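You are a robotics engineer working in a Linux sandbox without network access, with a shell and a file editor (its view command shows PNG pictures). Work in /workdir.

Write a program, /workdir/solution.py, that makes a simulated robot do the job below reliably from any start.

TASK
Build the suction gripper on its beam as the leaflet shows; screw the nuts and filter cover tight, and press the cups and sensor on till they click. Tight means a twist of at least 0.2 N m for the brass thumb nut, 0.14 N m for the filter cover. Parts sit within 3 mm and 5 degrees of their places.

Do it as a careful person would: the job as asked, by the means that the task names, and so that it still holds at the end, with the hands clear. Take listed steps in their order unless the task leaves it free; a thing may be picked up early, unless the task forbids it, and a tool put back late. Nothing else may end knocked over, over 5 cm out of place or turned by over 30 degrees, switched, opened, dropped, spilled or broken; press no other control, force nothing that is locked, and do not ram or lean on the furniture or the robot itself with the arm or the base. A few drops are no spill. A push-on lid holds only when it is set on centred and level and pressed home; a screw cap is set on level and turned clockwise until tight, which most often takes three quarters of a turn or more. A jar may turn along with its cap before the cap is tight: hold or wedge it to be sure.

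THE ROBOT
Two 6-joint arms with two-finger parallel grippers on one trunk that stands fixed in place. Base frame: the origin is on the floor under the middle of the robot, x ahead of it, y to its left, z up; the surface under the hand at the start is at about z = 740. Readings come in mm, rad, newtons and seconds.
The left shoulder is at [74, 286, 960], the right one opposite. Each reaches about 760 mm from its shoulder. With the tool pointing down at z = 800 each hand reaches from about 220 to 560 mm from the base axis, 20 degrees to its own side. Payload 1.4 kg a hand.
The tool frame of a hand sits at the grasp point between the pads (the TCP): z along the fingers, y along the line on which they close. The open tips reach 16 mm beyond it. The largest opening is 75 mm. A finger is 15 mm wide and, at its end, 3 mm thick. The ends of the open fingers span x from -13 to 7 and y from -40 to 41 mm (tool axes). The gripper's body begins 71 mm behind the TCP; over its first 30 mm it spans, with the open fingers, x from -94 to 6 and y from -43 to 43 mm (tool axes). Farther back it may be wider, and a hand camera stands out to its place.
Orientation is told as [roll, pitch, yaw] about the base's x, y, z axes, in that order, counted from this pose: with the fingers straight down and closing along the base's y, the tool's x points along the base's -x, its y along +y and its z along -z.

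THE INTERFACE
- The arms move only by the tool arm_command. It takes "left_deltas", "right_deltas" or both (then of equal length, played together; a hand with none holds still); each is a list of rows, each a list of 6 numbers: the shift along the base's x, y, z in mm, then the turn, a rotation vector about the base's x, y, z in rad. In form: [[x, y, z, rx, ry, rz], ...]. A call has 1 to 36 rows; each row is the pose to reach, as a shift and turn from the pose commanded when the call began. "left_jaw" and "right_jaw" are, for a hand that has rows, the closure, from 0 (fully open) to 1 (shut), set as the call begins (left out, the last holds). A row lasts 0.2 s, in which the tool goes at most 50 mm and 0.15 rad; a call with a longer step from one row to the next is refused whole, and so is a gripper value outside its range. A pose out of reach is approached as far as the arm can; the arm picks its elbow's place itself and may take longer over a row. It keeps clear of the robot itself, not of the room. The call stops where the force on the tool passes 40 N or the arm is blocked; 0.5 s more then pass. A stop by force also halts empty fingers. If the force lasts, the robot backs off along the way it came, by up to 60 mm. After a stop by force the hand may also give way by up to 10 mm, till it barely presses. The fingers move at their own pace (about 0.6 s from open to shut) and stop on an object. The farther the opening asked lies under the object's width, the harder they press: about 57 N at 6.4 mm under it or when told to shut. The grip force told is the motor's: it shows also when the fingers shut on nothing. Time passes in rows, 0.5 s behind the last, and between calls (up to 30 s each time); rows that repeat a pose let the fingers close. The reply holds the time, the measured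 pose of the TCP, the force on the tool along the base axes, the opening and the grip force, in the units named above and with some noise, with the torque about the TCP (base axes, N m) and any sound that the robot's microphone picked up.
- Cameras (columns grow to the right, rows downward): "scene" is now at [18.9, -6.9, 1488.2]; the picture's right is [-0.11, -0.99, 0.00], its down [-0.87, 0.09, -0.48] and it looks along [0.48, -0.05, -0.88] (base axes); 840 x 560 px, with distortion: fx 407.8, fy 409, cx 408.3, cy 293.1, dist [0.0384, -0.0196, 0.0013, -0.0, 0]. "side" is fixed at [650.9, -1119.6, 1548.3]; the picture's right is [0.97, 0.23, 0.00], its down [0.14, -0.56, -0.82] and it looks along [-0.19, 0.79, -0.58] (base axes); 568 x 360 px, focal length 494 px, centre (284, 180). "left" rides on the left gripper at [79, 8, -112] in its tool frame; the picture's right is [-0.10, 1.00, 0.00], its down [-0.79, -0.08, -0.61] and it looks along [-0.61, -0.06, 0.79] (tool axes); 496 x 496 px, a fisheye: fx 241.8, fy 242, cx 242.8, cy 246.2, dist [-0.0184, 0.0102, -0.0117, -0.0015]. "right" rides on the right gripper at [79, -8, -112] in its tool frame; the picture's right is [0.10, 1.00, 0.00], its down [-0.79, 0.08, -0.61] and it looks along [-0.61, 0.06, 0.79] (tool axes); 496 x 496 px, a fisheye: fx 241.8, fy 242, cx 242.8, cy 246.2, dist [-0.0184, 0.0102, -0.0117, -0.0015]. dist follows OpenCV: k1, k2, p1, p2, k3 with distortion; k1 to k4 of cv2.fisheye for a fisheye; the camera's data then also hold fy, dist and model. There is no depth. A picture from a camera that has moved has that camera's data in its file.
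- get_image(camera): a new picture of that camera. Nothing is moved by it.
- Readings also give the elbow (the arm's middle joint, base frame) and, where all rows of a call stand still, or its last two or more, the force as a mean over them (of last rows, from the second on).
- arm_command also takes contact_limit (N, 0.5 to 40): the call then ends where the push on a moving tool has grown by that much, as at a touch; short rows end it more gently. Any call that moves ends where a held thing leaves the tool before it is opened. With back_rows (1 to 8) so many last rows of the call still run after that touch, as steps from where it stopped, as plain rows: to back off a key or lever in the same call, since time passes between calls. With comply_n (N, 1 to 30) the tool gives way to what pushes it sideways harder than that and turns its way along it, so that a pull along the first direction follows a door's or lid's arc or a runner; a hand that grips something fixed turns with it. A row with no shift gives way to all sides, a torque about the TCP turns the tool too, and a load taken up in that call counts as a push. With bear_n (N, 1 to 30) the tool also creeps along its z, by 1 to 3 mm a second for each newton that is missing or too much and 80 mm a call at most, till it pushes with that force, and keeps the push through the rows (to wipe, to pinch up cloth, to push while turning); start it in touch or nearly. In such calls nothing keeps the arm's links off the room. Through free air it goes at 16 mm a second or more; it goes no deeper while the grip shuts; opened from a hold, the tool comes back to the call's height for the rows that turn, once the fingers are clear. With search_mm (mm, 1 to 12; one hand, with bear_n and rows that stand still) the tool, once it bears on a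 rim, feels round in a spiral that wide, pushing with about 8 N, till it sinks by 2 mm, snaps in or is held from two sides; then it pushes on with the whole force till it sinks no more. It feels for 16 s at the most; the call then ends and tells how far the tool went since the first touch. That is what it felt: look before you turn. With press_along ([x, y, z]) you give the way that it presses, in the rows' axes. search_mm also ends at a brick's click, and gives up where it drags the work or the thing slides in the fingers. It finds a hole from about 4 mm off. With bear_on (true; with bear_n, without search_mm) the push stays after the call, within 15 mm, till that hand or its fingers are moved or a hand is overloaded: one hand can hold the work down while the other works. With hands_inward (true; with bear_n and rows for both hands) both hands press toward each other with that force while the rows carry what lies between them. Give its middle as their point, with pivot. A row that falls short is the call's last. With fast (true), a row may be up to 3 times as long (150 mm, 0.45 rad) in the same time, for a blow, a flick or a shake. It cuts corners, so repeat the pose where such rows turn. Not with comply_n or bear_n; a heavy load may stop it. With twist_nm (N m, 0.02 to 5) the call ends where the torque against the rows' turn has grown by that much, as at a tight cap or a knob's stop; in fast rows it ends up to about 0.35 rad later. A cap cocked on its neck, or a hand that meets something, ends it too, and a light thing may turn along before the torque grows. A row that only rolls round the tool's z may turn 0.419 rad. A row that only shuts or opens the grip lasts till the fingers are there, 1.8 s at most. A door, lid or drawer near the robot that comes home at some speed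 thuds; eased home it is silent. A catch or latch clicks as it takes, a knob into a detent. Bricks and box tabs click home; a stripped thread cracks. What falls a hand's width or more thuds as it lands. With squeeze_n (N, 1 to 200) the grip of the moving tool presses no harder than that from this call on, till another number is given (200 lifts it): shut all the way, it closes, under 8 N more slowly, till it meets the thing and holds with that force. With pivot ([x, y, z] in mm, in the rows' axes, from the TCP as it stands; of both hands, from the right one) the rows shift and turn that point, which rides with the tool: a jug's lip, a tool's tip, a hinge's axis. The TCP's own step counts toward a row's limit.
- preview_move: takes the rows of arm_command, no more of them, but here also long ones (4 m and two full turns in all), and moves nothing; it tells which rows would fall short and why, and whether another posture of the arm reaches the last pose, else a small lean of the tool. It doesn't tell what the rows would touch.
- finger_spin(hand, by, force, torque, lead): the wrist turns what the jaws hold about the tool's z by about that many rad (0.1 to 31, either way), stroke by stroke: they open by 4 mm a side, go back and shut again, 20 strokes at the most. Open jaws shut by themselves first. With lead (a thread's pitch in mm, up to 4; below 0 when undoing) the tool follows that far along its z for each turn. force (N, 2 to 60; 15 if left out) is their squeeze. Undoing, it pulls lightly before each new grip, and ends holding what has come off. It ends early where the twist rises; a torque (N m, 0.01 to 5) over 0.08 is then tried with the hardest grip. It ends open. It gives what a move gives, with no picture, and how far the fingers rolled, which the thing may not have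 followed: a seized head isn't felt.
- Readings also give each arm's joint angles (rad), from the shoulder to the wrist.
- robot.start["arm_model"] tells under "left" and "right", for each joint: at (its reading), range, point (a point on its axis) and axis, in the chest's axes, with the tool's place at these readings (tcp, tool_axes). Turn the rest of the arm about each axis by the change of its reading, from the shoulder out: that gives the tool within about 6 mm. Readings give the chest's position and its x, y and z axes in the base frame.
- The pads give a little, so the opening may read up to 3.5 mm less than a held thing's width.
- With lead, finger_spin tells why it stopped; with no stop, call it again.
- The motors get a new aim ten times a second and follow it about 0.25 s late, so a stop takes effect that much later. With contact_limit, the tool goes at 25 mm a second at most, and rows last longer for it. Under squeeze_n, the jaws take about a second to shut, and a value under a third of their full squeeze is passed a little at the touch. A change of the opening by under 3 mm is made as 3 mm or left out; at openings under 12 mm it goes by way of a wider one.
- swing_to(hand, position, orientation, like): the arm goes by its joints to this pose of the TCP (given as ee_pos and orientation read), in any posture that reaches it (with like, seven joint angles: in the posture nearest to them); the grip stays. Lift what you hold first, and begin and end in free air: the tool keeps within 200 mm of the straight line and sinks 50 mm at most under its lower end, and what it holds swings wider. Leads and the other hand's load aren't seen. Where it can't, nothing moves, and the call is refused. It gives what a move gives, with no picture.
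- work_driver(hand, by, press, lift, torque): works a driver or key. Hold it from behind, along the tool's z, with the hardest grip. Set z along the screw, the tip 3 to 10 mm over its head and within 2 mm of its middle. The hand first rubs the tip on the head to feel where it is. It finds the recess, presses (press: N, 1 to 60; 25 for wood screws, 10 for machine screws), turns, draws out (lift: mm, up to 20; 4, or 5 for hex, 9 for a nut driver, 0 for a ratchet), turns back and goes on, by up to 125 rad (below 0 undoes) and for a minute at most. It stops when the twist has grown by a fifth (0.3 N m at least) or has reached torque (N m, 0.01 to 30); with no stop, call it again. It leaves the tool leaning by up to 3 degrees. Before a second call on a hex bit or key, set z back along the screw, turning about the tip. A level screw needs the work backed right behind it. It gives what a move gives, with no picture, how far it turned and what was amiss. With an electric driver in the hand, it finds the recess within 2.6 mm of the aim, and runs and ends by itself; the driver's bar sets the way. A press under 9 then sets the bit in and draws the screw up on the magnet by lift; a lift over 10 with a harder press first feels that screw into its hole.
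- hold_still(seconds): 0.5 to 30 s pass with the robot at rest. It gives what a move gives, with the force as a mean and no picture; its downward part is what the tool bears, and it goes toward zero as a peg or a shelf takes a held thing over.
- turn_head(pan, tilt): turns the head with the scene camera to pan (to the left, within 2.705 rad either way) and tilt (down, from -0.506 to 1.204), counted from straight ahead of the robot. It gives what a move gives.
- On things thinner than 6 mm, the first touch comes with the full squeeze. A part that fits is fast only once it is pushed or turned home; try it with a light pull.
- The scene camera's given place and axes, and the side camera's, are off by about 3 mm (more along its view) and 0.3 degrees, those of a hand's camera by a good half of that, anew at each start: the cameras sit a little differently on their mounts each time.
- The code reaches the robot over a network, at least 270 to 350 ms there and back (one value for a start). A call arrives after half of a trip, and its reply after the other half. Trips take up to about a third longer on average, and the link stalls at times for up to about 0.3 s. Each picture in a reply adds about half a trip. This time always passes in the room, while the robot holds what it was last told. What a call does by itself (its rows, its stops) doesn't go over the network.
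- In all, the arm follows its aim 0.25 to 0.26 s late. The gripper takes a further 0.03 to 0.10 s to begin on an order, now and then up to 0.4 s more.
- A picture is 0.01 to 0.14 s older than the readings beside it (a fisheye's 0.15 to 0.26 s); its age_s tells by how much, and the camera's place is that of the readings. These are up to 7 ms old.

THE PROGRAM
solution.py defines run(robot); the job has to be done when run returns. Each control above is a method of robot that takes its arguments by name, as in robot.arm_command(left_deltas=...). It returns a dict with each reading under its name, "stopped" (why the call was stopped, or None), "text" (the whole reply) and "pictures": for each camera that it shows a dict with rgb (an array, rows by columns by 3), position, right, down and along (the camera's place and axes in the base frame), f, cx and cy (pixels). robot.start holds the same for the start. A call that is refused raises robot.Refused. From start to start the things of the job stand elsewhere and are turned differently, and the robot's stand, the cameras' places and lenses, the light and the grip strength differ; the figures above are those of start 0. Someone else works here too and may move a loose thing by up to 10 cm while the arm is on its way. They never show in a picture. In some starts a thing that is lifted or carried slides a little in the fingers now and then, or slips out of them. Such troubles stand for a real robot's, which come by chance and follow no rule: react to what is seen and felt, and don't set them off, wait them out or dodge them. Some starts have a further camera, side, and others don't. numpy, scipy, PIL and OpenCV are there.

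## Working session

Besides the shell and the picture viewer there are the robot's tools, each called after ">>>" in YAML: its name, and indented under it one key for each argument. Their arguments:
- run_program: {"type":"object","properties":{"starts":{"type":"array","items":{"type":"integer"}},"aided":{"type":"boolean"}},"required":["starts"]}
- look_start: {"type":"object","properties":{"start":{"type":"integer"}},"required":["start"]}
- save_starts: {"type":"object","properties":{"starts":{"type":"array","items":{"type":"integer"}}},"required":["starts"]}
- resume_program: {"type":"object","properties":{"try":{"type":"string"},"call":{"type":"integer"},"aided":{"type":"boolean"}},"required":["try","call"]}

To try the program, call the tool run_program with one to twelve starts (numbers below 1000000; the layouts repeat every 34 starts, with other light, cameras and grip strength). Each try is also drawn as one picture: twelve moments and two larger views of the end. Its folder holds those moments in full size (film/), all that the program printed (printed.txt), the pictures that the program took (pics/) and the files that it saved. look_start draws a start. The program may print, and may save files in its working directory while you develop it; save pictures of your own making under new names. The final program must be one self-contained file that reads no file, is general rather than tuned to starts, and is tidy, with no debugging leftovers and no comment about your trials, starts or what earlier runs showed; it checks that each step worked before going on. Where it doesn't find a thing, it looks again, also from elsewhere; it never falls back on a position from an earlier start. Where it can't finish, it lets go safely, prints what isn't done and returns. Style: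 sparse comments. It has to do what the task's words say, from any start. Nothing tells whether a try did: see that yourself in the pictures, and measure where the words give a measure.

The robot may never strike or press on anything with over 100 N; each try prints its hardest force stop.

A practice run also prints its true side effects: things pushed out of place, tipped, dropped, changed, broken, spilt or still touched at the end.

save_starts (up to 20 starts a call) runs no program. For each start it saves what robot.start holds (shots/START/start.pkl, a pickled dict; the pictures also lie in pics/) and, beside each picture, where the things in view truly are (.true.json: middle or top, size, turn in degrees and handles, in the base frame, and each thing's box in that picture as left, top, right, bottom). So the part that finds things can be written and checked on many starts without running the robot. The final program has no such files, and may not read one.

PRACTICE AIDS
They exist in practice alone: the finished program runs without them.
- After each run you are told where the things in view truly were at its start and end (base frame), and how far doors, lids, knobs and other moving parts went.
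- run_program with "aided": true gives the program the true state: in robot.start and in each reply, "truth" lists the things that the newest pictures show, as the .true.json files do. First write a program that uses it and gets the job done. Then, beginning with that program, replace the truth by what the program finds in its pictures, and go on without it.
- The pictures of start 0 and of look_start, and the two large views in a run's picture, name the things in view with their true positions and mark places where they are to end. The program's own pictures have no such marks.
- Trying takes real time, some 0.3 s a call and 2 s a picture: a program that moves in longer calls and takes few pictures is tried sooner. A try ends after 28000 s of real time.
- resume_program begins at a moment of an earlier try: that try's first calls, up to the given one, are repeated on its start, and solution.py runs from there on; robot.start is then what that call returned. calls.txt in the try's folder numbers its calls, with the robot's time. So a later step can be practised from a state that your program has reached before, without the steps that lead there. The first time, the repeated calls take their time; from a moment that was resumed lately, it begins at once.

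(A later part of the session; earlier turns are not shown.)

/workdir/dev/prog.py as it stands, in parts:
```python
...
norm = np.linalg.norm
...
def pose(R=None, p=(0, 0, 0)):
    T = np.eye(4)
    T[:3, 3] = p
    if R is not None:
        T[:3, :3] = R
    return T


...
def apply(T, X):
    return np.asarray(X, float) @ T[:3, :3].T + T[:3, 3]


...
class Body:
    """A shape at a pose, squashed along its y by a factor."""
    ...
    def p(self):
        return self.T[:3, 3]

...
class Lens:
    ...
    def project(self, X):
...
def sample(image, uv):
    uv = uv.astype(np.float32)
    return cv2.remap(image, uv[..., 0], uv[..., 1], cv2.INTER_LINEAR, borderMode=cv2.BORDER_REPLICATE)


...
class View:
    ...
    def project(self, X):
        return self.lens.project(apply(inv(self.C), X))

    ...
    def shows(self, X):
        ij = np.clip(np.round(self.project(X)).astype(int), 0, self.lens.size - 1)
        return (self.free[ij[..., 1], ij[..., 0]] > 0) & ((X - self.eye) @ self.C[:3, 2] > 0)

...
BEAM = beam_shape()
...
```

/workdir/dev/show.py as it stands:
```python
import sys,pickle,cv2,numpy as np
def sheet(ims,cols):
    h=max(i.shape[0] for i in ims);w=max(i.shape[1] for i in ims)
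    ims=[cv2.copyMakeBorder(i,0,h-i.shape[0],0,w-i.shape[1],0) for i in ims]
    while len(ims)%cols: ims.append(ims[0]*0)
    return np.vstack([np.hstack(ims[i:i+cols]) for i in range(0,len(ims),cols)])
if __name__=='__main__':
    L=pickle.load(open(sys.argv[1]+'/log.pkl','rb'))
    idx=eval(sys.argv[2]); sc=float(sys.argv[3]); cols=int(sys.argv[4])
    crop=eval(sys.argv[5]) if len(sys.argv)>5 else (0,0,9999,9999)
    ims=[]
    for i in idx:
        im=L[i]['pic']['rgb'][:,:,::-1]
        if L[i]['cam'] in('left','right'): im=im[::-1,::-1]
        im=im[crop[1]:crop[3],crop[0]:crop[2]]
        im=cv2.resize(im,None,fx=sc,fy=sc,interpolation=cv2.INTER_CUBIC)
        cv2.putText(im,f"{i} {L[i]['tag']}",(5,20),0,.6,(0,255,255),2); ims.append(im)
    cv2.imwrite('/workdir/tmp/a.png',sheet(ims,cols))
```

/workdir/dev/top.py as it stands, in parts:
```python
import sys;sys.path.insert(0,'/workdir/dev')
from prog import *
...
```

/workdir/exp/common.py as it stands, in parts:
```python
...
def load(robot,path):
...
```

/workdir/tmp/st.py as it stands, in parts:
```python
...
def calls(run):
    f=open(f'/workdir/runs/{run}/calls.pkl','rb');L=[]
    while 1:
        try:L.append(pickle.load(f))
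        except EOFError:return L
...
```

View /workdir/tmp/b.png

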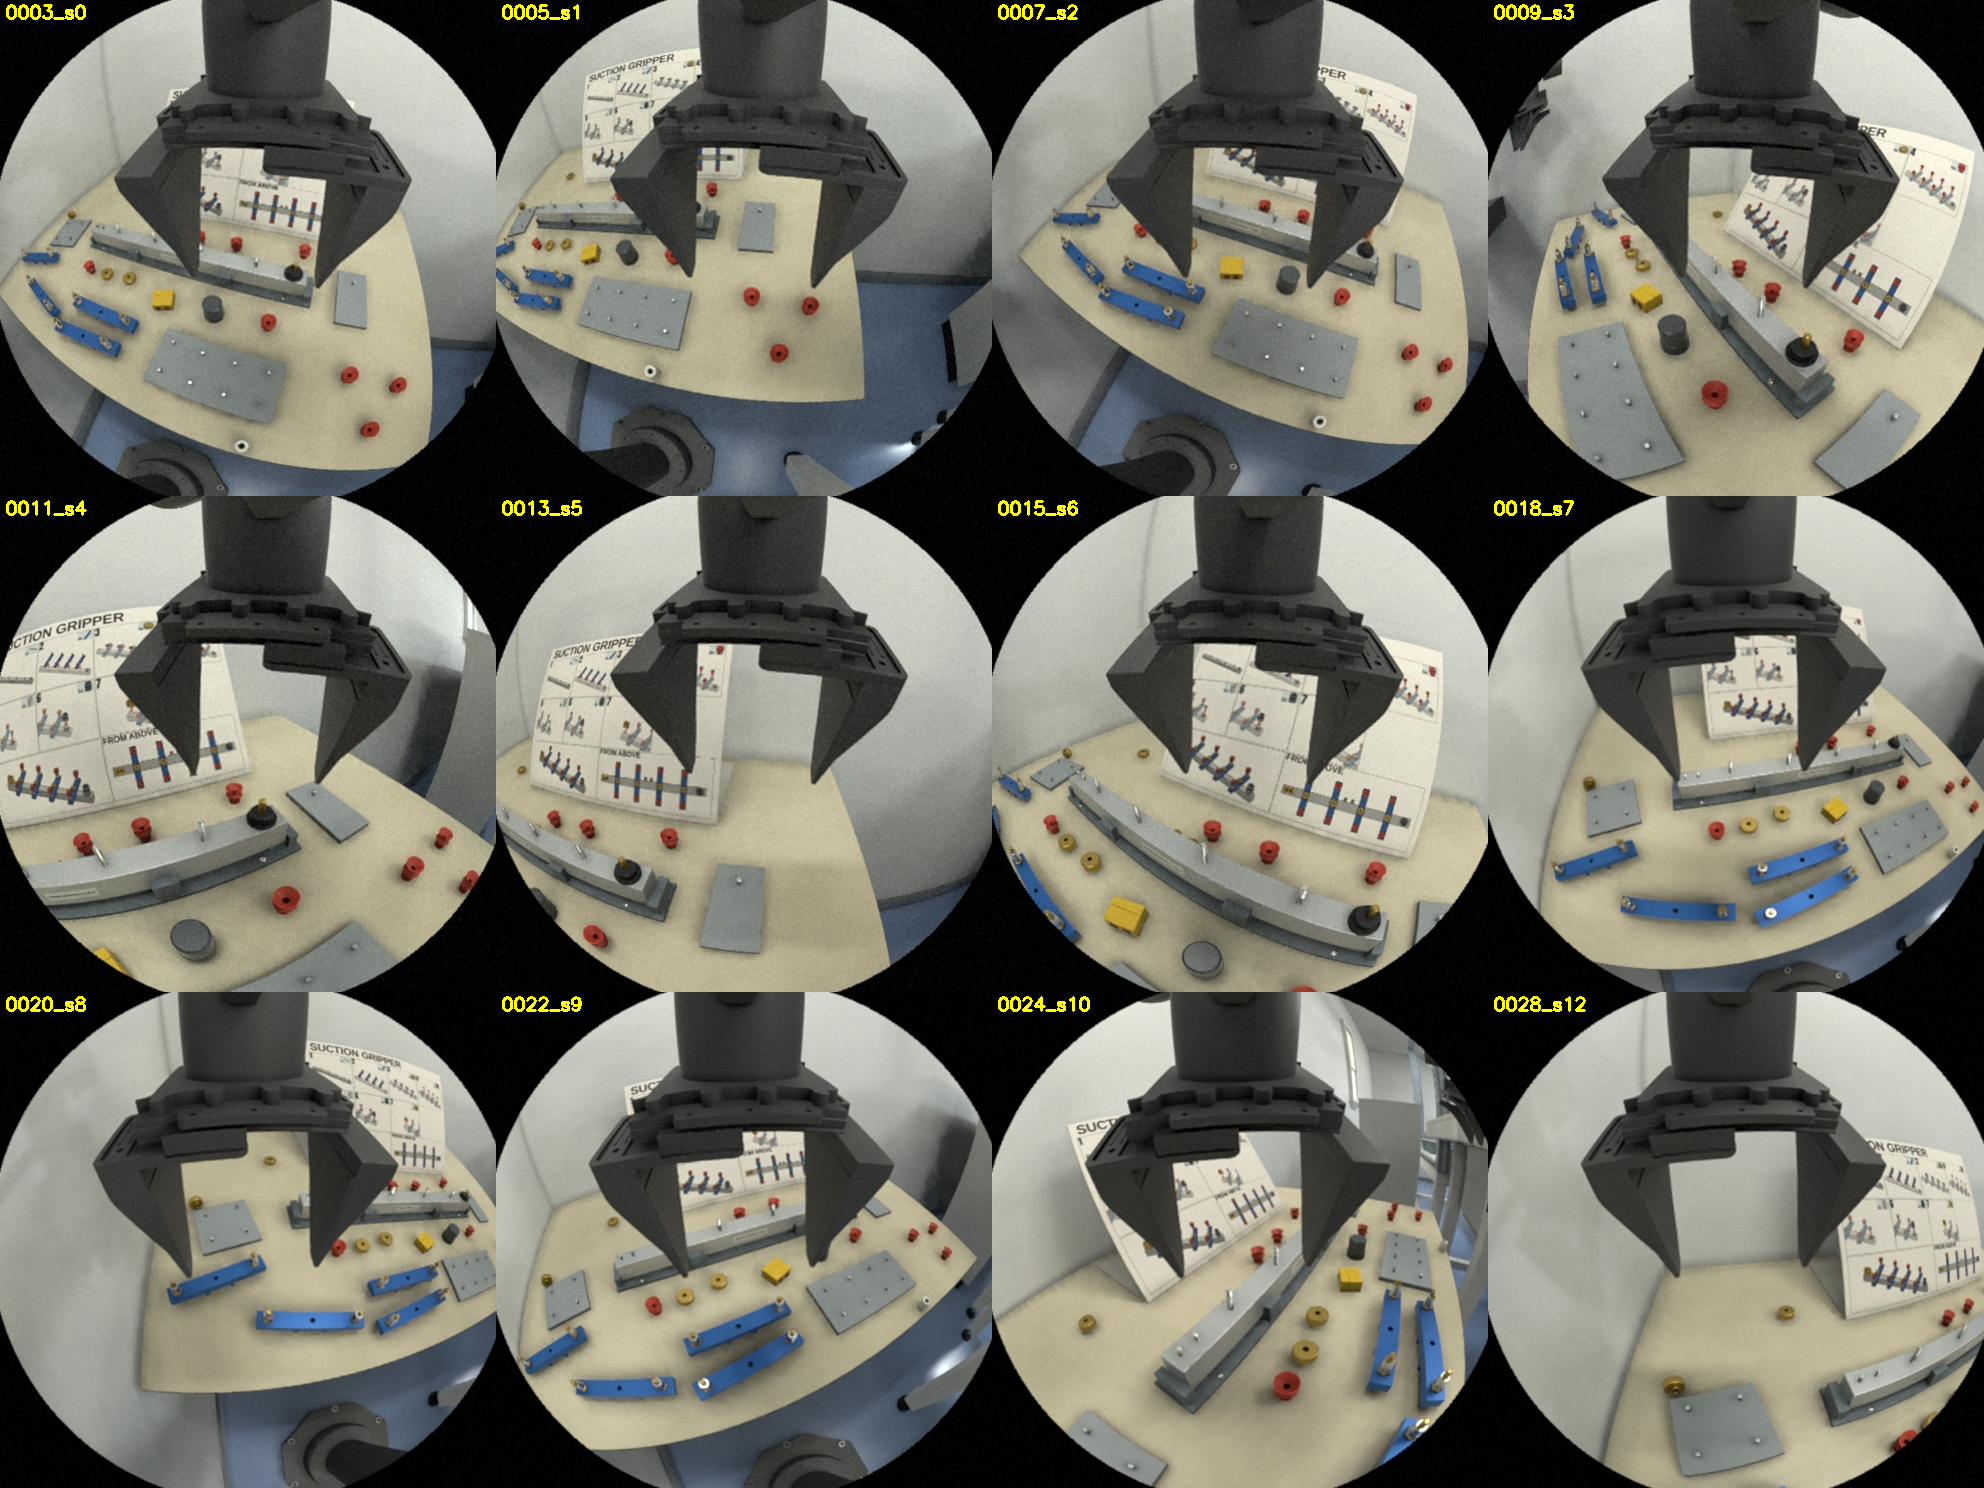

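View /workdir/tmp/a.png

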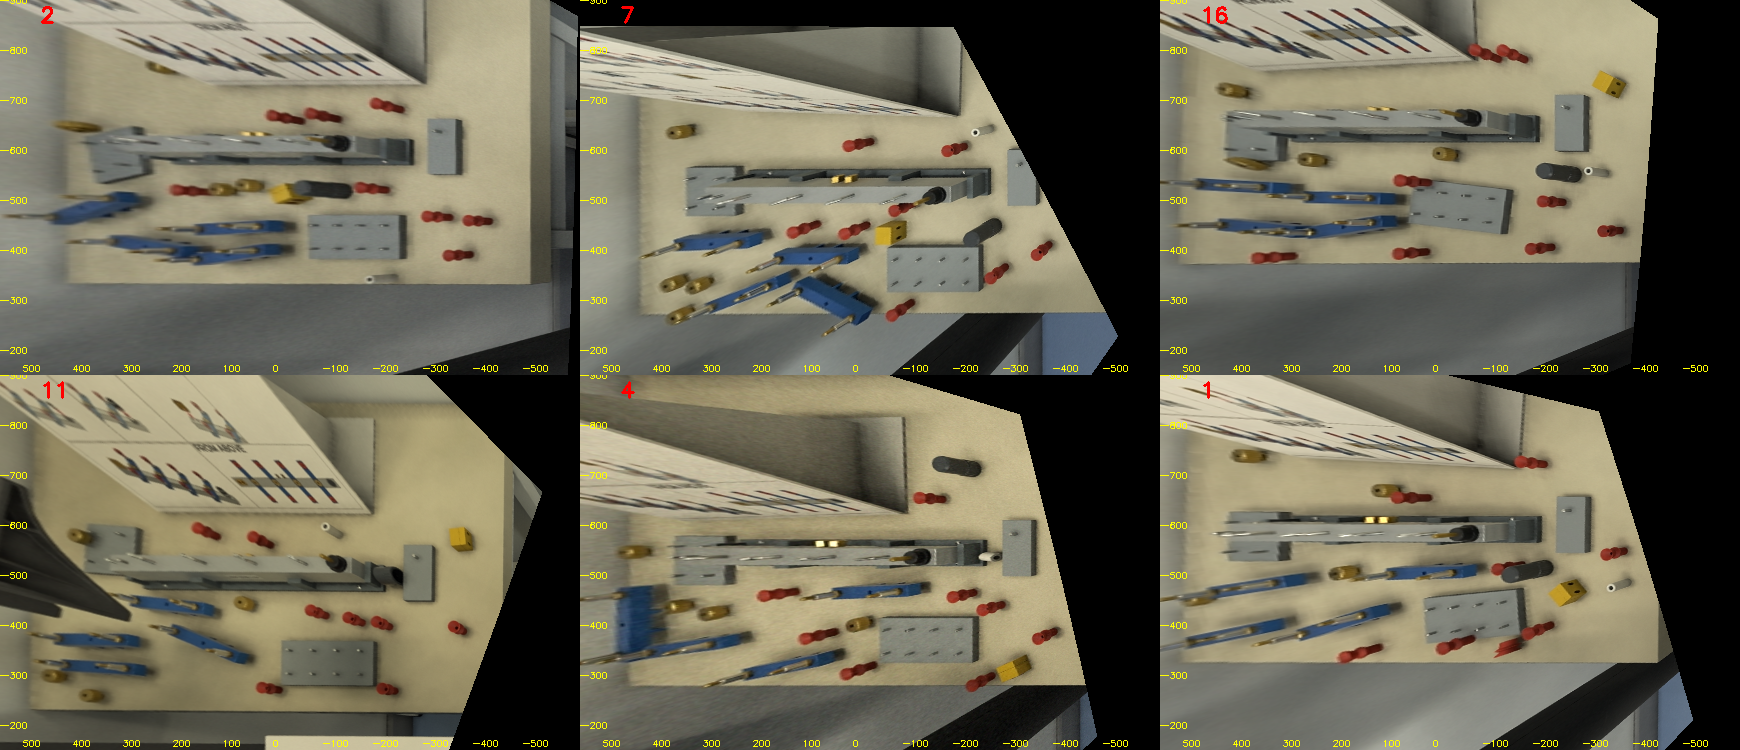

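```bash
cd /workdir && for f in exp/e1[3-9].py; do echo "#### $f"; tail -n +2 $f; done
```

```text
#### exp/e13.py
def run(robot):
    robot=TAP[0]=Tap(robot);j=setup(robot);save(j)
    sv=View(robot.start['pictures']['scene'])
    def add(kind,uv,z):
        b=Body(SHAPES[kind],pose(None,np.r_[sv.on_level(np.array(uv,float),z)[:2],740]));b.kind=kind;j.parts.append(b);return b
    cover=add('cover',(568,303),765);sensor=add('sensor',(600,326),755)
    spot=lambda y:Body(BEAM,j.beam.T@pose(None,(0,y,50)))
    jobs=[('right',cover,'cover',45),('right',sensor,'sensor',30),('right',nearest(j,'filter',(0,0)),'filter',30),('right',nearest(j,'cross arm',(405,-115)),'arm',50),('right',spot(-198),'seat',25),
          ('left',spot(198),'pins',15),('left',nearest(j,'cup',(402,167)),'cup',25),('left',nearest(j,'cross arm',(340,307)),'arm2',50),('left',nearest(j,'nut',(296,233)),'nut',20)]
    last=None
    for h,b,tag,up in jobs:
        a=j.arms[h]
        if last and last is not a: park(last)
        last=a;n=0
        for dh,ln,back in((0,15,0),(70,25,0),(-70,25,0),(35,45,0),(-35,45,0),(110,20,0),(-110,20,0),(0,-10,0),(0,38,0),(0,50,0)):
            T=tool_pose(b.p+UP*(up+20),az(a,b.p)+rad(dh),rad(ln))
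            cam=apply(T,[95,0,-122])
            if a.slack(T)<.08 or a.slack(raised(T,50))<.05 or (cam[0]<195 and cam[2]<910) or cam[2]<825: continue
            try: travel(a,T,z=T[2,3]+40,opening=75)
            except Trouble as e: note(e);continue
            v=look(j,a,tag);snap(f'{tag}_{n}',v,[b if b.shape is not BEAM else j.beam],[j.beam]+j.parts);n+=1
            if n==6: break
    park(a)
#### exp/e14.py
def run(robot):
    robot=TAP[0]=Tap(robot);j=setup(robot);save(j)
    a=j.arms['left'];b=nearest(j,'cross arm',(310,76))
    hold=pick2(j,a,b,19,rad(20),22,squeeze_n=200)
    seat=lambda:j.beam.T@pose(rz(np.pi/2),(0,138,BEAM_TOP-BAR_FOOT))
    hold,goal=aim2(j,a,b,hold,seat,STUD_TOP-BEAM_TOP)
    st=probe(j,a,b,hold,goal(0),seat,STUD_TOP-BEAM_TOP,angles=(.2,-.2,.1,0),drop=2.5)
    for dz in(10,0):
        push(a,goal(dz),(a.tool@hold)[:3,3],4,rows=2);st(f'down {dz}');note('yaw',np.degrees(yaw_of(a.tool)-yaw_of(goal(0))))
    press(a,(a.tool@hold)[:3,3],(8,),st)
    a.grip(0);a.grip(40);a.glide(raised(a.tool,30),speed=80,free=False);b.T=seat()
    v=look(j,a,'open');refit(j,v,b,[1,1,3,.02,.02,.05],(5,3,2,2),'placed');note('err',deg(gap(seat(),b.T)),true_of(robot,b))
    parent=b;parent.T=pose(rz(yaw_of(b.T)),seat()[:3,3]);save(j)
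    for xy,h,sq,side in(((402,167),14,4,1),((359,77),12,8,-1)):
        b=nearest(j,'cup',xy)
        hold=pick2(j,a,b,h,rad(20),22,squeeze_n=sq,rows=9)
        s=side*np.sign(parent.T[0,1])
        seat=lambda:pose(None,apply(parent.T,[0,s*NIPPLE_Y,NIPPLE_FOOT]))
        hold,goal=aim2(j,a,b,hold,seat,8,parent)
        j.held=(b,hold,parent,s);save(j)
        try: st=probe(j,a,b,hold,goal(0),seat,8,drop=1.5,offs=((0,0),(-2,0),(2,0)))
        except Trouble: note('no entry');return
        v=look(j,a,'in',(b,hold));snap('in',v,[b,parent],j.parts);note(true_of(robot,b))
        a.grip(0,rows=4,squeeze_n=200);st('hard')
        press(a,(a.tool@hold)[:3,3],(5,8,11,14,17,20,24),st)
        v=look(j,a,'pressed',(b,hold));snap('pressed',v,[b,parent],j.parts)
        a.grip(0);st('relaxed');a.grip(40);b.T=seat()
        v=look(j,a,'open');refit(j,v,b,[1,1,3,.02,.02,1e-4],(5,3,2,2),'cup');note('cup height',b.p-seat()[:3,3],true_of(robot,b))
        a.glide(raised(a.tool,50),speed=80,free=False)
    park(a);save(j)
#### exp/e15.py
def run(robot):
    robot=TAP[0]=Tap(robot);j=load(robot,'024_start0/ck209.pkl')
    a=j.arms['left'];r=robot.swing_to(hand='left',position=(np.array(a.reply['left_ee_pos'])+[0,0,30]).tolist(),orientation=list(a.reply['left_orientation']));a.take(r);a.reset_aim(3)
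    a.doubt=a.doubt+np.diag(ERROR_SPREAD*.15)**2
    bx,by=j.beam.p[:2];g=1
    for p,hd,ln in(((bx-120,g*200,960),0,10),((bx-40,by+g*170,890),-g*.9,25),((bx-30,by+g*170,890),g*.6,25),((bx,by+g*60,890),-g*.5,38)):
        a.glide(tool_pose(p,hd,rad(ln)),opening=75);look(j,a,'cal')
    parent=nearest(j,'cross arm',(493,116));parent.T=j.beam.T@pose(rz(np.pi/2),(0,138,BEAM_TOP-BAR_FOOT));save(j)
    b=nearest(j,'cup',(402,167));b.T[2,3]=740
    hold=pick2(j,a,b,12,rad(20),22,squeeze_n=200)
    s=np.sign(parent.T[0,1])
    seat=lambda:pose(None,apply(parent.T,[0,s*NIPPLE_Y,NIPPLE_FOOT]))
    hold,goal=aim2(j,a,b,hold,seat,8,parent)
    j.held=(b,hold,parent,s);save(j)
    T0=goal(0);R=rz(yaw_of(T0))
    def st(tag): note(tag,((a.tool@hold)[:3,3]-seat()[:3,3])@R,'tilt',np.degrees((a.tool@hold)[:2,2]),'F',a.force@R,a.opening)
    for off in(3,2,1,0,-1,-2):
        T=shifted(T0,R@[off+.6,0,9.7]);a.glide(raised(T,1),speed=60)
        a.settle(T,(.3,.3,.8,.02),hold[:3,3],tries=5);note('==',off);st('hover')
        dip(a,(a.tool@hold)[:3,3],4,3);st(' dip')
        v=look(j,a,'on',(b,hold));snap('on',v,[b,parent],j.parts);note(true_of(robot,b),true_of(robot,parent))
        twirl(a,shifted(T0,R@[off,0,7]),(a.tool@hold)[:3,3],1,3,[.2,-.2,0]);st(' twirl')
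        a.glide(raised(a.tool,8),speed=30,free=False)
    v=look(j,a,'end',(b,hold));refit2(j,v,b,cov_ray(v,b.p,.05,1.5,[.1,.1,1e-4]),(5,3,2,2),'held')
#### exp/e16.py
def run(robot):
    robot=TAP[0]=Tap(robot);j=load(robot,'028_start0/ck235.pkl')
    a=j.arms['left'];b,hold,parent,s=j.held
    seat=lambda:pose(None,apply(parent.T,[0,s*NIPPLE_Y,NIPPLE_FOOT]))
    T0=pose(rz(az(a,seat()[:3,3])-yaw_of(inv(hold))),seat()[:3,3])@inv(hold);R=rz(yaw_of(T0))
    def st(tag): note(tag,((a.tool@hold)[:3,3]-seat()[:3,3])@R,'tilt',np.degrees((a.tool@hold)[:2,2]),'F',a.force@R,a.opening)
    T=shifted(T0,R@[.6,.6,9.7]);a.settle(T,(.3,.3,.8,.02),hold[:3,3],tries=5);st('hover')
    twirl(a,shifted(T0,R@[0,.6,7]),(a.tool@hold)[:3,3],2.5,3,[.2,-.2,0]);st(' twirl')
    p=(a.tool@hold)[:3,3];c=a.rest_command()
    for F in(6,9,12,15,18,21,24,28):
        r=a.send([c+a.effort(p,[0,0,-F])]*4);st(f'press {F}')
        v=look(j,a,'on',(b,hold));snap('on',v,[b,parent],j.parts);note(true_of(robot,b),true_of(robot,parent))
        if 'sound' in r['text'] or 'click' in r['text']: text(r);break
    for F in(12,6,0): r=a.send([c+a.effort(p,[0,0,-F])]*2);st(f'ease {F}')
    a.grip(0);st('relaxed');a.grip(40);b.T=seat();b.squash=1
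    v=look(j,a,'open');refit(j,v,b,[1,1,3,.02,.02,1e-4],(5,3,2,2),'cup');note('cup height',b.p-seat()[:3,3],true_of(robot,b))
    a.glide(raised(a.tool,50),speed=80,free=False);save(j)
#### exp/e17.py
def run(robot):
    robot=TAP[0]=Tap(robot);j=load(robot,'028_start0/ck235.pkl')
    a=j.arms['left'];b,hold,parent,s=j.held
    seat=lambda:pose(None,apply(parent.T,[0,s*NIPPLE_Y,NIPPLE_FOOT]))
    T0=pose(rz(az(a,seat()[:3,3])-yaw_of(inv(hold))),seat()[:3,3])@inv(hold);R=rz(yaw_of(T0))
    def st(tag): note(tag,((a.tool@hold)[:3,3]-seat()[:3,3])@R,'tilt',np.degrees((a.tool@hold)[:2,2]),'F',a.force@R,a.opening,a.reply['left_grip_force'])
    def see(tag):
        v=look(j,a,tag,(b,hold));refit(j,v,parent,[.3,.3,.1,.003,.003,.03],(3,2,2),'parent');snap(tag,v,[b,parent],j.parts);note(true_of(robot,b),true_of(robot,parent));st(tag);return v
    a.grip(20.5,rows=5);st('light');b.squash=(a.opening+.8)/22.8
    v=see('light');refit2(j,v,b,cov_ray(v,b.p,.05,1.5,[.03,.03,1e-4]),(5,3,2,2),'held');hold=inv(a.tool)@b.T
    T0=pose(rz(az(a,seat()[:3,3])-yaw_of(inv(hold))),seat()[:3,3])@inv(hold)
    for k in range(2):
        T0[:3,3]+=seat()[:3,3]-(T0@hold)[:3,3]
        a.settle(shifted(T0,R@[.4,0,9.2]),(.3,.3,.6,.02),hold[:3,3],tries=6);see('hover')
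    twirl(a,shifted(T0,R@[0,0,7]),(a.tool@hold)[:3,3],2.5,2,[.2,-.2,0]);see('twirl')
    j.held=(b,hold,parent,s);save(j)
    a.grip(20.5);a.grip(30);b.squash=1;see('open')
    a.glide(raised(a.tool,10),speed=40,free=False);b.T=seat()
    v=look(j,a,'open');refit(j,v,b,[1,1,5,.05,.05,1e-4],(8,5,3,2,2),'cup');note('cup height',b.p-seat()[:3,3],true_of(robot,b));save(j)
#### exp/e18.py
def run(robot):
    robot=TAP[0]=Tap(robot);j=load(robot,'030_start0/ck255.pkl')
    a=j.arms['left'];b,hold,parent,s=j.held
    seat=lambda:pose(None,apply(parent.T,[0,s*NIPPLE_Y,NIPPLE_FOOT]))
    TIP=np.array([2.,0,16]);hd=az(a,b.p);R=rz(hd)
    G=lambda z:tool_pose(b.p+UP*z,hd,rad(20))@pose(None,-TIP)
    def st(tag): note(tag,(apply(a.tool,TIP)-b.p)@R,'F',a.force@R,a.opening)
    a.glide(G(34),speed=60);a.grip(0,rows=4,squeeze_n=10);a.glide(G(22),speed=40);a.settle(G(22),(.8,.8,1,.03),TIP);st('over')
    dip(a,apply(a.tool,TIP),4,3);st('dip')
    p=apply(a.tool,TIP);c=a.rest_command()
    for F in(6,9,12,15,18,21,24,28):
        r=a.send([c+a.effort(p,[0,0,-F])]*3);st(f'press {F}')
        v=look(j,a,'on');snap('on',v,[b,parent],j.parts);note(true_of(robot,b),true_of(robot,parent))
        if 'sound' in r['text'] or 'click' in r['text']: text(r);break
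    for F in(F*.6,F*.3,0): r=a.send([c+a.effort(p,[0,0,-F])]*2);st(f'ease {F}')
    a.glide(raised(a.tool,15),speed=40,free=False);a.glide(raised(a.tool,8),speed=40,opening=50)
    v=look(j,a,'open');refit(j,v,b,[1,1,3,.02,.02,1e-4],(5,3,2,2),'cup');note('cup height',b.p-seat()[:3,3],true_of(robot,b))
    park(a);save(j)
    a=j.arms['right'];a.doubt=a.doubt+np.diag(ERROR_SPREAD*.15)**2
    bx,by=j.beam.p[:2];g=-1
    for p,hd,ln in(((bx-120,g*200,960),0,10),((bx-40,by+g*170,890),-g*.9,25),((bx-30,by+g*170,890),g*.6,25),((bx,by+g*60,890),-g*.5,38)):
        a.glide(tool_pose(p,hd,rad(ln)),opening=75);look(j,a,'cal')
    b=nearest(j,'filter',(0,0));b.T[2,3]=740
    hold=pick2(j,a,b,16,rad(25),16,squeeze_n=15)
    seat=lambda:j.beam.T@pose(None,(0,FILTER_Y,FILTER_SEAT))
    hold,goal=aim2(j,a,b,hold,seat,FILTER_PIN-FILTER_SEAT)
    st=probe(j,a,b,hold,goal(0),seat,FILTER_PIN-FILTER_SEAT,angles=(.15,-.15,0),drop=2.5)
    push(a,goal(0),(a.tool@hold)[:3,3],3,rows=2);st('down')
    press(a,(a.tool@hold)[:3,3],(6,10,14),st);a.grip(0);st('relaxed');a.grip(36);b.T=seat()
    a.glide(raised(a.tool,30),speed=60,free=False)
    v=look(j,a,'open');refit(j,v,b,[1,1,3,.02,.02,1e-4],(5,3,2,2),'filter');note('height',b.p-seat()[:3,3],true_of(robot,b));save(j)
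    b=Body(SHAPES['cover'],pose(None,pickle.load(open('/workdir/tmp/refined.pkl','rb'))[1][-2].p));b.kind='cover';b.T[2,3]=740;j.parts.append(b)
    hold=pick2(j,a,b,24,rad(15),31,squeeze_n=25)
    seat=lambda:j.beam.T@pose(None,(0,FILTER_Y,48.5))
    hold,goal=aim2(j,a,b,hold,seat,30)
    a.settle(goal(31),(.6,.6,1.5,.02),hold[:3,3]);a.glide(goal(9),speed=30)
    j.held=(b,hold);save(j)
    try: st=probe(j,a,b,hold,goal(0),seat,6.3,angles=(.3,0),drop=1.5,offs=((0,0),(-2,0),(2,0)))
    except Trouble as e: note(e)
    v=look(j,a,'on',(b,hold));snap('on',v,[b,j.beam],j.parts);save(j)
#### exp/e19.py
def run(robot):
    robot=TAP[0]=Tap(robot);j=load(robot,'031_start0/ck363.pkl')
    a=j.arms['right'];b,hold=j.held
    seat=lambda:j.beam.T@pose(None,(0,FILTER_Y,48.5))
    c=seat()[:3,3];h0=az(a,c)
    def G(h,z): return tool_pose(np.r_[c[:2],z],h,rad(15))@pose(None,-GRIP)
    def see():
        v=look(j,a,'open');refit(j,v,b,[1,1,3,.03,.03,1e-4],(5,3,2,2),'cover');note('cover at',b.p-c,np.degrees(b.T[:2,2]))
    b.T=a.tool@hold
    T=a.tool;twirl(a,shifted(T,np.r_[(c-b.p)[:2],0]),b.p,1,5,[.3,-.3,.3]);note('twirled',(a.tool@hold)[:3,3]-c,a.force)
    a.grip(0);a.grip(46);see()
    for k in range(8):
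        h=yaw_of(a.tool);z=b.p[2]+24
        stroke(a,G(h,z),c,h0+rad(60)-h,46,1);h=yaw_of(a.tool)
        r=stroke(a,G(h,z),c,h0-rad(60)-h,0,5,down=3,squeeze_n=20,twist_nm=.15);note('turned',np.degrees(yaw_of(a.tool)-h),'grip pt',apply(a.tool,GRIP)-c,'F',a.force,a.reply['right_torque'],a.opening,a.reply['right_grip_force'])
        a.grip(0,rows=2);a.grip(46);see()
        if r['stopped']: break
    h=yaw_of(a.tool);z=b.p[2]+24;stroke(a,G(h,z),c,h0+rad(30)-h,46,1)
    save(j)
    a.grip(0,rows=6,squeeze_n=200);T0=a.tool
    for ang in list(range(4,25,4))+[30]:
        cmds,goal,way=a.commands_for([turned(T0,-rad(ang),c)])
        r=a.send(cmds*4);note(ang,'turned',np.degrees(yaw_of(a.tool)-yaw_of(T0)),'F',a.force,r['right_torque'],'about',(np.array(r['right_torque'])+np.cross(a.tool[:3,3]-c,a.force)*1e-3)[2],a.opening)
        if r['stopped'] or r['right_torque'][2]>.55: break
    a.grip(0);a.grip(46);see();a.glide(raised(a.tool,50),speed=80,free=False);save(j)
    # sensor
    s=pickle.load(open('/workdir/tmp/refined.pkl','rb'))[1][-1];b=Body(SHAPES['sensor'],s.T.copy());b.kind='sensor';b.T[2,3]=749;j.parts.append(b)
    up=b.T[:3,2];hd=np.arctan2(up[1],up[0]);note('lens heading',np.degrees(hd),np.degrees(az(a,b.p)))
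    def Gp(): 
        up=b.T[:3,2];return tool_pose(apply(b.T,[0,0,20])+UP*4,np.arctan2(up[1],up[0]),rad(-25))@pose(None,-GRIP)
    note('slack',a.slack(Gp()))
    travel(a,raised(Gp(),45),opening=52);v=look(j,a,'over');refit(j,v,b,[8,8,.01,1e-4,1e-4,.1],(12,8,5,3,2,2),'over')
    a.glide(raised(Gp(),12),speed=80);v=look(j,a,'near');refit(j,v,b,[2,2,.01,1e-4,1e-4,.03],tag='near')
    a.glide(Gp(),speed=50);a.settle(Gp());a.grip(0,rows=6,squeeze_n=30);note('closed',a.opening);hold=inv(a.tool)@b.T;hold[1,3]=0
    a.glide(raised(a.tool,60),speed=80)
    S=pose(rz(hd),(400,-330,740));T=S@pose(ry(rad(0)))@inv(hold)
    T=min((pose(rz(hd+k)@ry(rad(u)),(400,-330,740))@inv(hold) for k in(0,np.pi) for u in(-18,18)),key=lambda T:abs(wrap(yaw_of(T)-hd))*5+abs(T[2,2]+.7))
    P=T@hold;low=apply(P,corners((-9,9),(-17,17),(0,30)))[:,2].min();T=raised(T,740.5-low)
    note('put',T[:3,2],a.slack(T),'cam',apply(T,[95,0,-122]))
    a.glide(raised(T,50));a.glide(raised(T,4),speed=60);v=look(j,a,'held',(b,hold));refit(j,v,b,[1,1,1,.03,.03,.03],(4,3,2,2),'held')
    dip(a,b.p,4,2);note('dip',a.force,(a.tool@hold)[:3,3]);a.grip(0);a.grip(52,rows=4)
    b.T=pose(rz(yaw_of(a.tool@hold)),np.r_[(a.tool@hold)[:2,3],740])
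    a.glide(raised(a.tool,30),speed=60,free=False);v=look(j,a,'open');refit(j,v,b,[6,6,.01,1e-4,1e-4,.1],(12,8,5,3,2,2),'stood');save(j)
```

```bash
cd /workdir && cat > tmp/odd.py <<'EOF'
import json,glob,pickle,numpy as np
B=pickle.load(open('/workdir/tmp/beams.pkl','rb'))
for s in range(34):
    T={}
    for f in glob.glob(f'/workdir/shots/{s}/pics/*.true.json'):
        for t in json.load(open(f))['things']: T[(t['name'],tuple(t['centre']))]=t
    odd=[(t['name'][:9],t['centre'],t['tilt'],t['foot_top_z']) for t in T.values() if t['tilt']>2 or t['foot_top_z'][0]>742]
    xs=[t['centre'][0] for t in T.values()];ys=[t['centre'][1] for t in T.values()]
    print(s,len(T),np.round(B[s][:2,3]),'x',min(xs),max(xs),'y',min(ys),max(ys),odd)
EOF
python3 tmp/odd.py
```

```text
0 16 [493. -20.] x 246.0 660.0 y -432.0 390.0 []
1 16 [594.  33.] x 359.0 734.0 y -379.0 430.0 [('red sucti', [369.0, -166.0, 750.0], 83, [735.0, 765.0]), ('red sucti', [383.0, -92.0, 759.0], 0, [748.0, 771.0])]
2 16 [597. -28.] x 341.0 758.0 y -409.0 374.0 [('brass thu', [636.0, 374.0, 752.0], 90, [740.0, 764.0])]
3 16 [499.  35.] x 246.0 628.0 y -285.0 411.0 []
4 16 [546. -18.] x 298.0 649.0 y -391.0 405.0 [('white fil', [536.0, -279.0, 748.0], 90, [740.0, 755.0])]
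5 16 [497.  26.] x 272.0 619.0 y -364.0 411.0 []
6 16 [494.  25.] x 299.0 583.0 y -380.0 385.0 [('brass thu', [448.0, 362.0, 755.0], 0, [748.0, 762.0]), ('red sucti', [358.0, -141.0, 759.0], 0, [748.0, 771.0])]
7 16 [538. -26.] x 287.0 647.0 y -286.0 353.0 []
8 16 [591.  31.] x 378.0 696.0 y -371.0 434.0 []
9 16 [547. -18.] x 284.0 651.0 y -405.0 378.0 [('brass thu', [651.0, 264.0, 755.0], 0, [748.0, 762.0]), ('red sucti', [433.0, -133.0, 759.0], 0, [748.0, 771.0])]
10 16 [446. -22.] x 195.0 535.0 y -420.0 348.0 [('brass thu', [456.0, 238.0, 755.0], 0, [748.0, 762.0])]
11 16 [494.  24.] x 254.0 581.0 y -363.0 427.0 [('brass thu', [560.0, 364.0, 755.0], 0, [748.0, 762.0])]
12 16 [440.  27.] x 226.0 558.0 y -361.0 424.0 []
13 16 [600.  31.] x 358.0 731.0 y -347.0 354.0 [('red sucti', [429.0, -182.0, 759.0], 0, [748.0, 771.0])]
14 16 [548. -21.] x 311.0 655.0 y -424.0 392.0 []
15 16 [492. -22.] x 248.0 587.0 y -454.0 373.0 []
16 16 [641.  36.] x 394.0 783.0 y -367.0 367.0 [('red sucti', [536.0, -8.0, 759.0], 0, [748.0, 771.0]), ('brass thu', [573.0, 324.0, 751.0], 47, [734.0, 768.0])]
17 16 [500. -18.] x 256.0 680.0 y -408.0 374.0 [('red sucti', [340.0, -98.0, 759.0], 0, [748.0, 771.0])]
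18 16 [597.  36.] x 342.0 792.0 y -346.0 387.0 []
19 16 [499.  28.] x 252.0 686.0 y -379.0 329.0 []
20 16 [444.  29.] x 219.0 577.0 y -399.0 402.0 [('brass thu', [577.0, 402.0, 752.0], 61, [735.0, 769.0])]
21 16 [547. -30.] x 345.0 648.0 y -257.0 383.0 [('red sucti', [403.0, -230.0, 759.0], 0, [748.0, 771.0])]
22 16 [491.  31.] x 266.0 646.0 y -386.0 428.0 [('red sucti', [287.0, -34.0, 759.0], 0, [748.0, 771.0]), ('red sucti', [346.0, -34.0, 759.0], 0, [748.0, 771.0])]
23 16 [588. -19.] x 341.0 793.0 y -379.0 395.0 [('red sucti', [458.0, -86.0, 759.0], 0, [748.0, 771.0])]
24 16 [496.  30.] x 266.0 579.0 y -280.0 445.0 []
25 16 [537. -11.] x 313.0 644.0 y -446.0 345.0 []
26 16 [546. -25.] x 293.0 632.0 y -437.0 376.0 [('red sucti', [320.0, -72.0, 759.0], 0, [748.0, 771.0]), ('red sucti', [390.0, -110.0, 759.0], 0, [748.0, 771.0])]
27 16 [491. -21.] x 289.0 611.0 y -350.0 382.0 [('red sucti', [296.0, -271.0, 750.0], 83, [734.0, 766.0])]
28 16 [585. -24.] x 343.0 709.0 y -398.0 376.0 []
29 16 [497. -26.] x 245.0 563.0 y -431.0 387.0 []
30 16 [495. -19.] x 267.0 596.0 y -393.0 397.0 []
31 16 [493. -27.] x 251.0 714.0 y -349.0 329.0 [('brass thu', [467.0, 328.0, 755.0], 0, [748.0, 762.0])]
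32 16 [596.  27.] x 373.0 709.0 y -340.0 416.0 [('brass thu', [608.0, 322.0, 755.0], 0, [748.0, 762.0]), ('red sucti', [414.0, -48.0, 759.0], 0, [748.0, 771.0])]
33 16 [442. -22.] x 200.0 585.0 y -351.0 359.0 [('red sucti', [249.0, -130.0, 759.0], 0, [748.0, 771.0])]
```

```bash
cd /workdir && cat > dev/data.py <<'EOF'
import sys,glob;sys.path.insert(0,'/workdir/dev')
from prog import *
from show import sheet
def views_of(run,pat='*_s[0-9]*'):
    V=[]
    for f in sorted(glob.glob(f'/workdir/runs/{run}/v/{pat}.pkl')):
        v,Ts,shapes,others=pickle.load(open(f,'rb'));v.image=v.image.astype(np.float32);v.name=f.split('/')[-1][:-4];V.append(v)
    return V,Body(BEAM,Ts[-1])
def truth_of(run):
    T={};f=open(f'/workdir/runs/{run}/calls.pkl','rb')
    while True:
        try: n,kw,r=pickle.load(f)
        except EOFError: break
        for t in r.get('truth') or []: T[(t['name'],tuple(t['centre']))]=t
    return list(T.values())
def bgr(im): return np.clip(im,0,255).astype(np.uint8)[:,:,::-1].copy()
BAD={('033_start4',0),('033_start7',0),('033_start2',13)}
def good(run):
    V,b=views_of(run);return [v for i,v in enumerate(V) if (run,i) not in BAD],b
EOF
cat > tmp/m1.py <<'EOF'
import sys;sys.path.insert(0,'/workdir/dev')
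from data import *
ims=[]
for s in (2,7,11,16):
    V,beam=good(f'033_start{s}');k=1.3
    X,Y=np.meshgrid(beam.p[0]+np.arange(330,-300,-k),beam.p[1]+np.arange(560,-560,-k),indexing='ij');P=np.stack([X,Y,0*X+748],-1)
    C=[];W=[]
    for v in V:
        d=norm(P-v.eye,axis=-1);C.append(sample(v.image,v.project(P)));W.append(v.shows(P)*(200/d)**8)
    C,W=np.array(C),np.array(W);im=bgr((C*W[...,None]).sum(0)/(W.sum(0)[...,None]+1e-12))
    for x in range(-300,301,50): cv2.putText(im,str(x),(0,int((330-x)/k)+3),0,.3,(0,0,255))
    for y in range(-500,501,50): cv2.putText(im,str(y),(int((560-y)/k)-8,im.shape[0]-4),0,.3,(0,0,255))
    ims.append(im)
cv2.imwrite('/workdir/tmp/a.png',sheet(ims,2))
EOF
python3 tmp/m1.py
```

```text
(no output)
```

View /workdir/tmp/a.png

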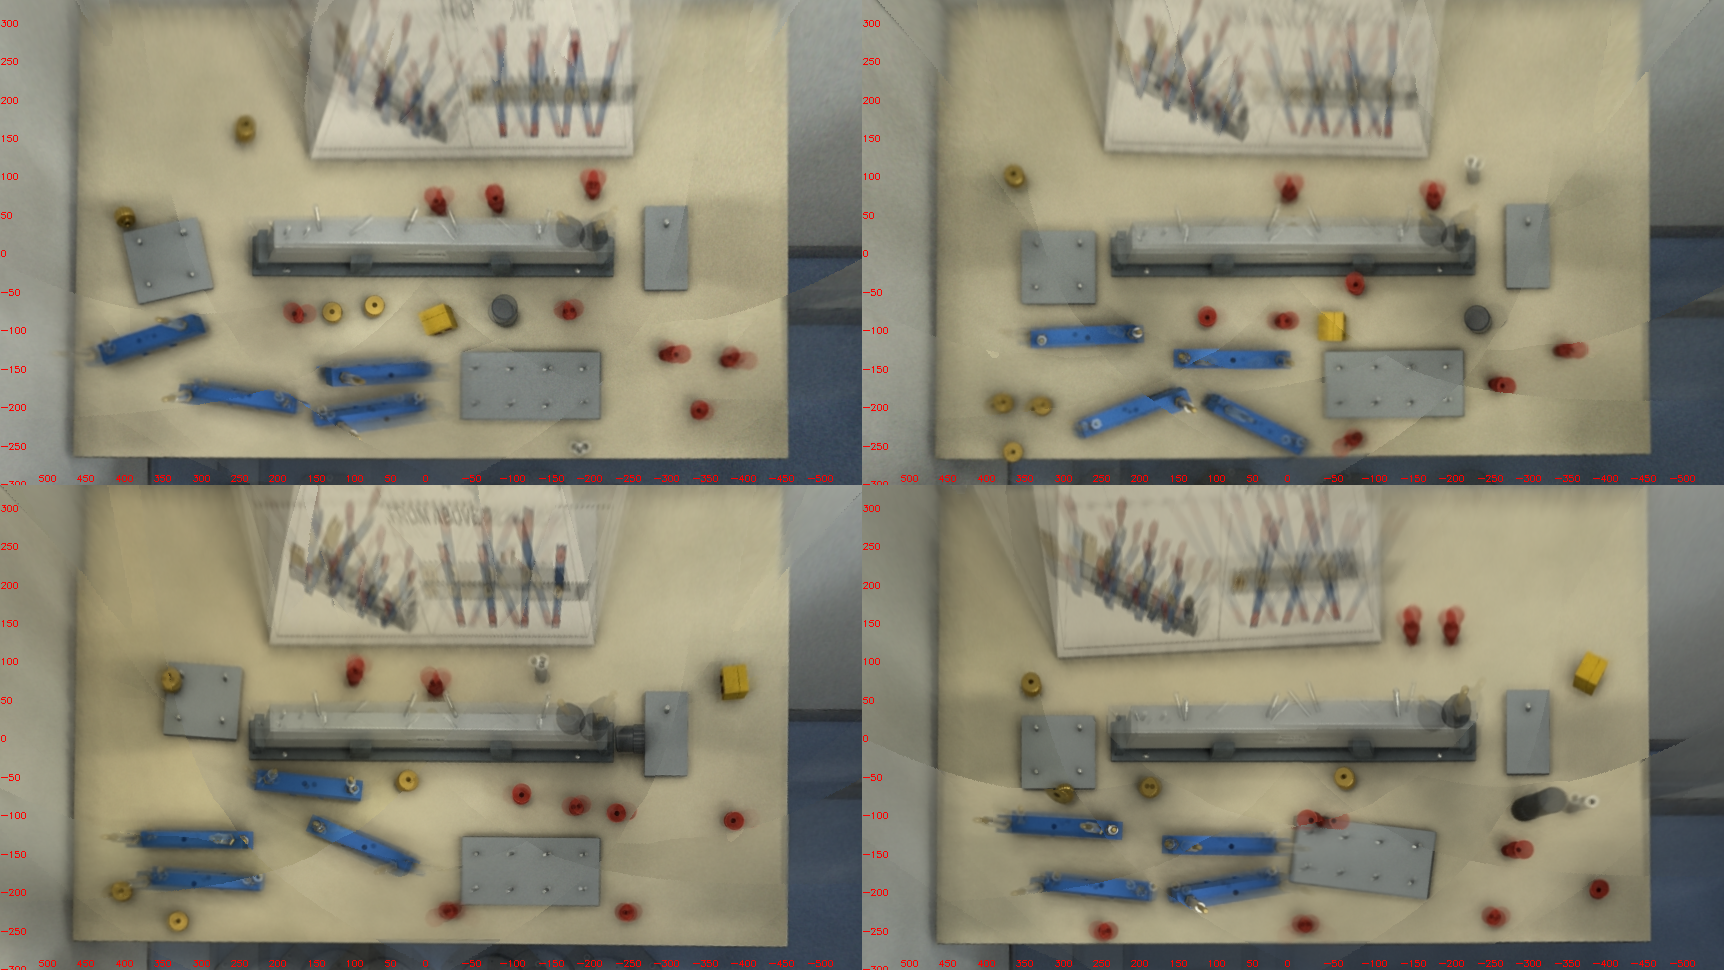

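```bash
cd /workdir && cat > tmp/m2.py <<'EOF'
import sys;sys.path.insert(0,'/workdir/dev')
from data import *
from scipy.optimize import minimize
V,beam=good('033_start2')
def tex(v,x,yaw,sl,k=3,U=(-200,200),Wr=(10,330)):
    w,u=np.meshgrid(np.arange(Wr[1],Wr[0],-k),np.arange(U[1],U[0],-k),indexing='ij')
    T=pose(rz(yaw)@ry(-sl),beam.p+[x,-63,0]);P=apply(T,np.stack([w,u,0*u],-1))
    return sample(cv2.GaussianBlur(v.image,(0,0),.8),v.project(P)),v.shows(P)
def cost(p):
    G,M=zip(*(tex(v,p[0],p[1]/100,p[2]/100) for v in V));G=np.array(G)[...,1];M=np.array(M)*1.
    G=np.array([g-cv2.GaussianBlur(g*m,(0,0),4)/(cv2.GaussianBlur(m,(0,0),4)+1e-6) for g,m in zip(G,M)]).clip(-30,30)*M
    return -((G.sum(0)**2-(G*G).sum(0)).sum()/(M.sum(0)**2-M.sum(0)).sum())
best=min(((cost([x,0,s]),x,s) for x in(115,120,125,130) for s in range(80,130,5)));print(best)
r=minimize(cost,[best[1],0,best[2]],method='Nelder-Mead',options=dict(maxfev=120,initial_simplex=np.array([best[1],0,best[2]])+np.r_[np.zeros((1,3)),np.eye(3)*2]));print(r.x,r.fun,np.degrees(r.x[2]/100))
G,M=zip(*(tex(v,r.x[0],r.x[1]/100,r.x[2]/100,1,(-250,250),(-30,470)) for v in V));G=np.array(G);M=np.array(M)*1.
ims=[bgr((G*M[...,None]).sum(0)/(M.sum(0)[...,None]+1e-9))]
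for c in((-170,-137),(-8,345),(8,-312)):
    k=.4;X,Y=np.meshgrid(beam.p[0]+c[0]+np.arange(100,-100,-k),beam.p[1]+c[1]+np.arange(100,-100,-k),indexing='ij');P=np.stack([X,Y,0*X+748],-1)
    C=np.array([sample(v.image,v.project(P)) for v in V]);W=np.array([v.shows(P)*((v.eye[2]-748)/norm(P-v.eye,axis=-1)**1.6*20)**8 for v in V])
    ims.append(bgr((C*W[...,None]).sum(0)/(W.sum(0)[...,None]+1e-30)))
for im in ims:
    for t in range(0,500,50): cv2.line(im,(t,0),(t,6),(0,0,255));cv2.line(im,(0,t),(6,t),(0,0,255))
cv2.imwrite('/workdir/tmp/a.png',sheet(ims,4))
EOF
python3 tmp/m2.py
```

```text
(np.float64(-274.85405950246343), 130, 105)
[129.58  -0.06 103.08] -286.79124280198903 59.061321817630215
```

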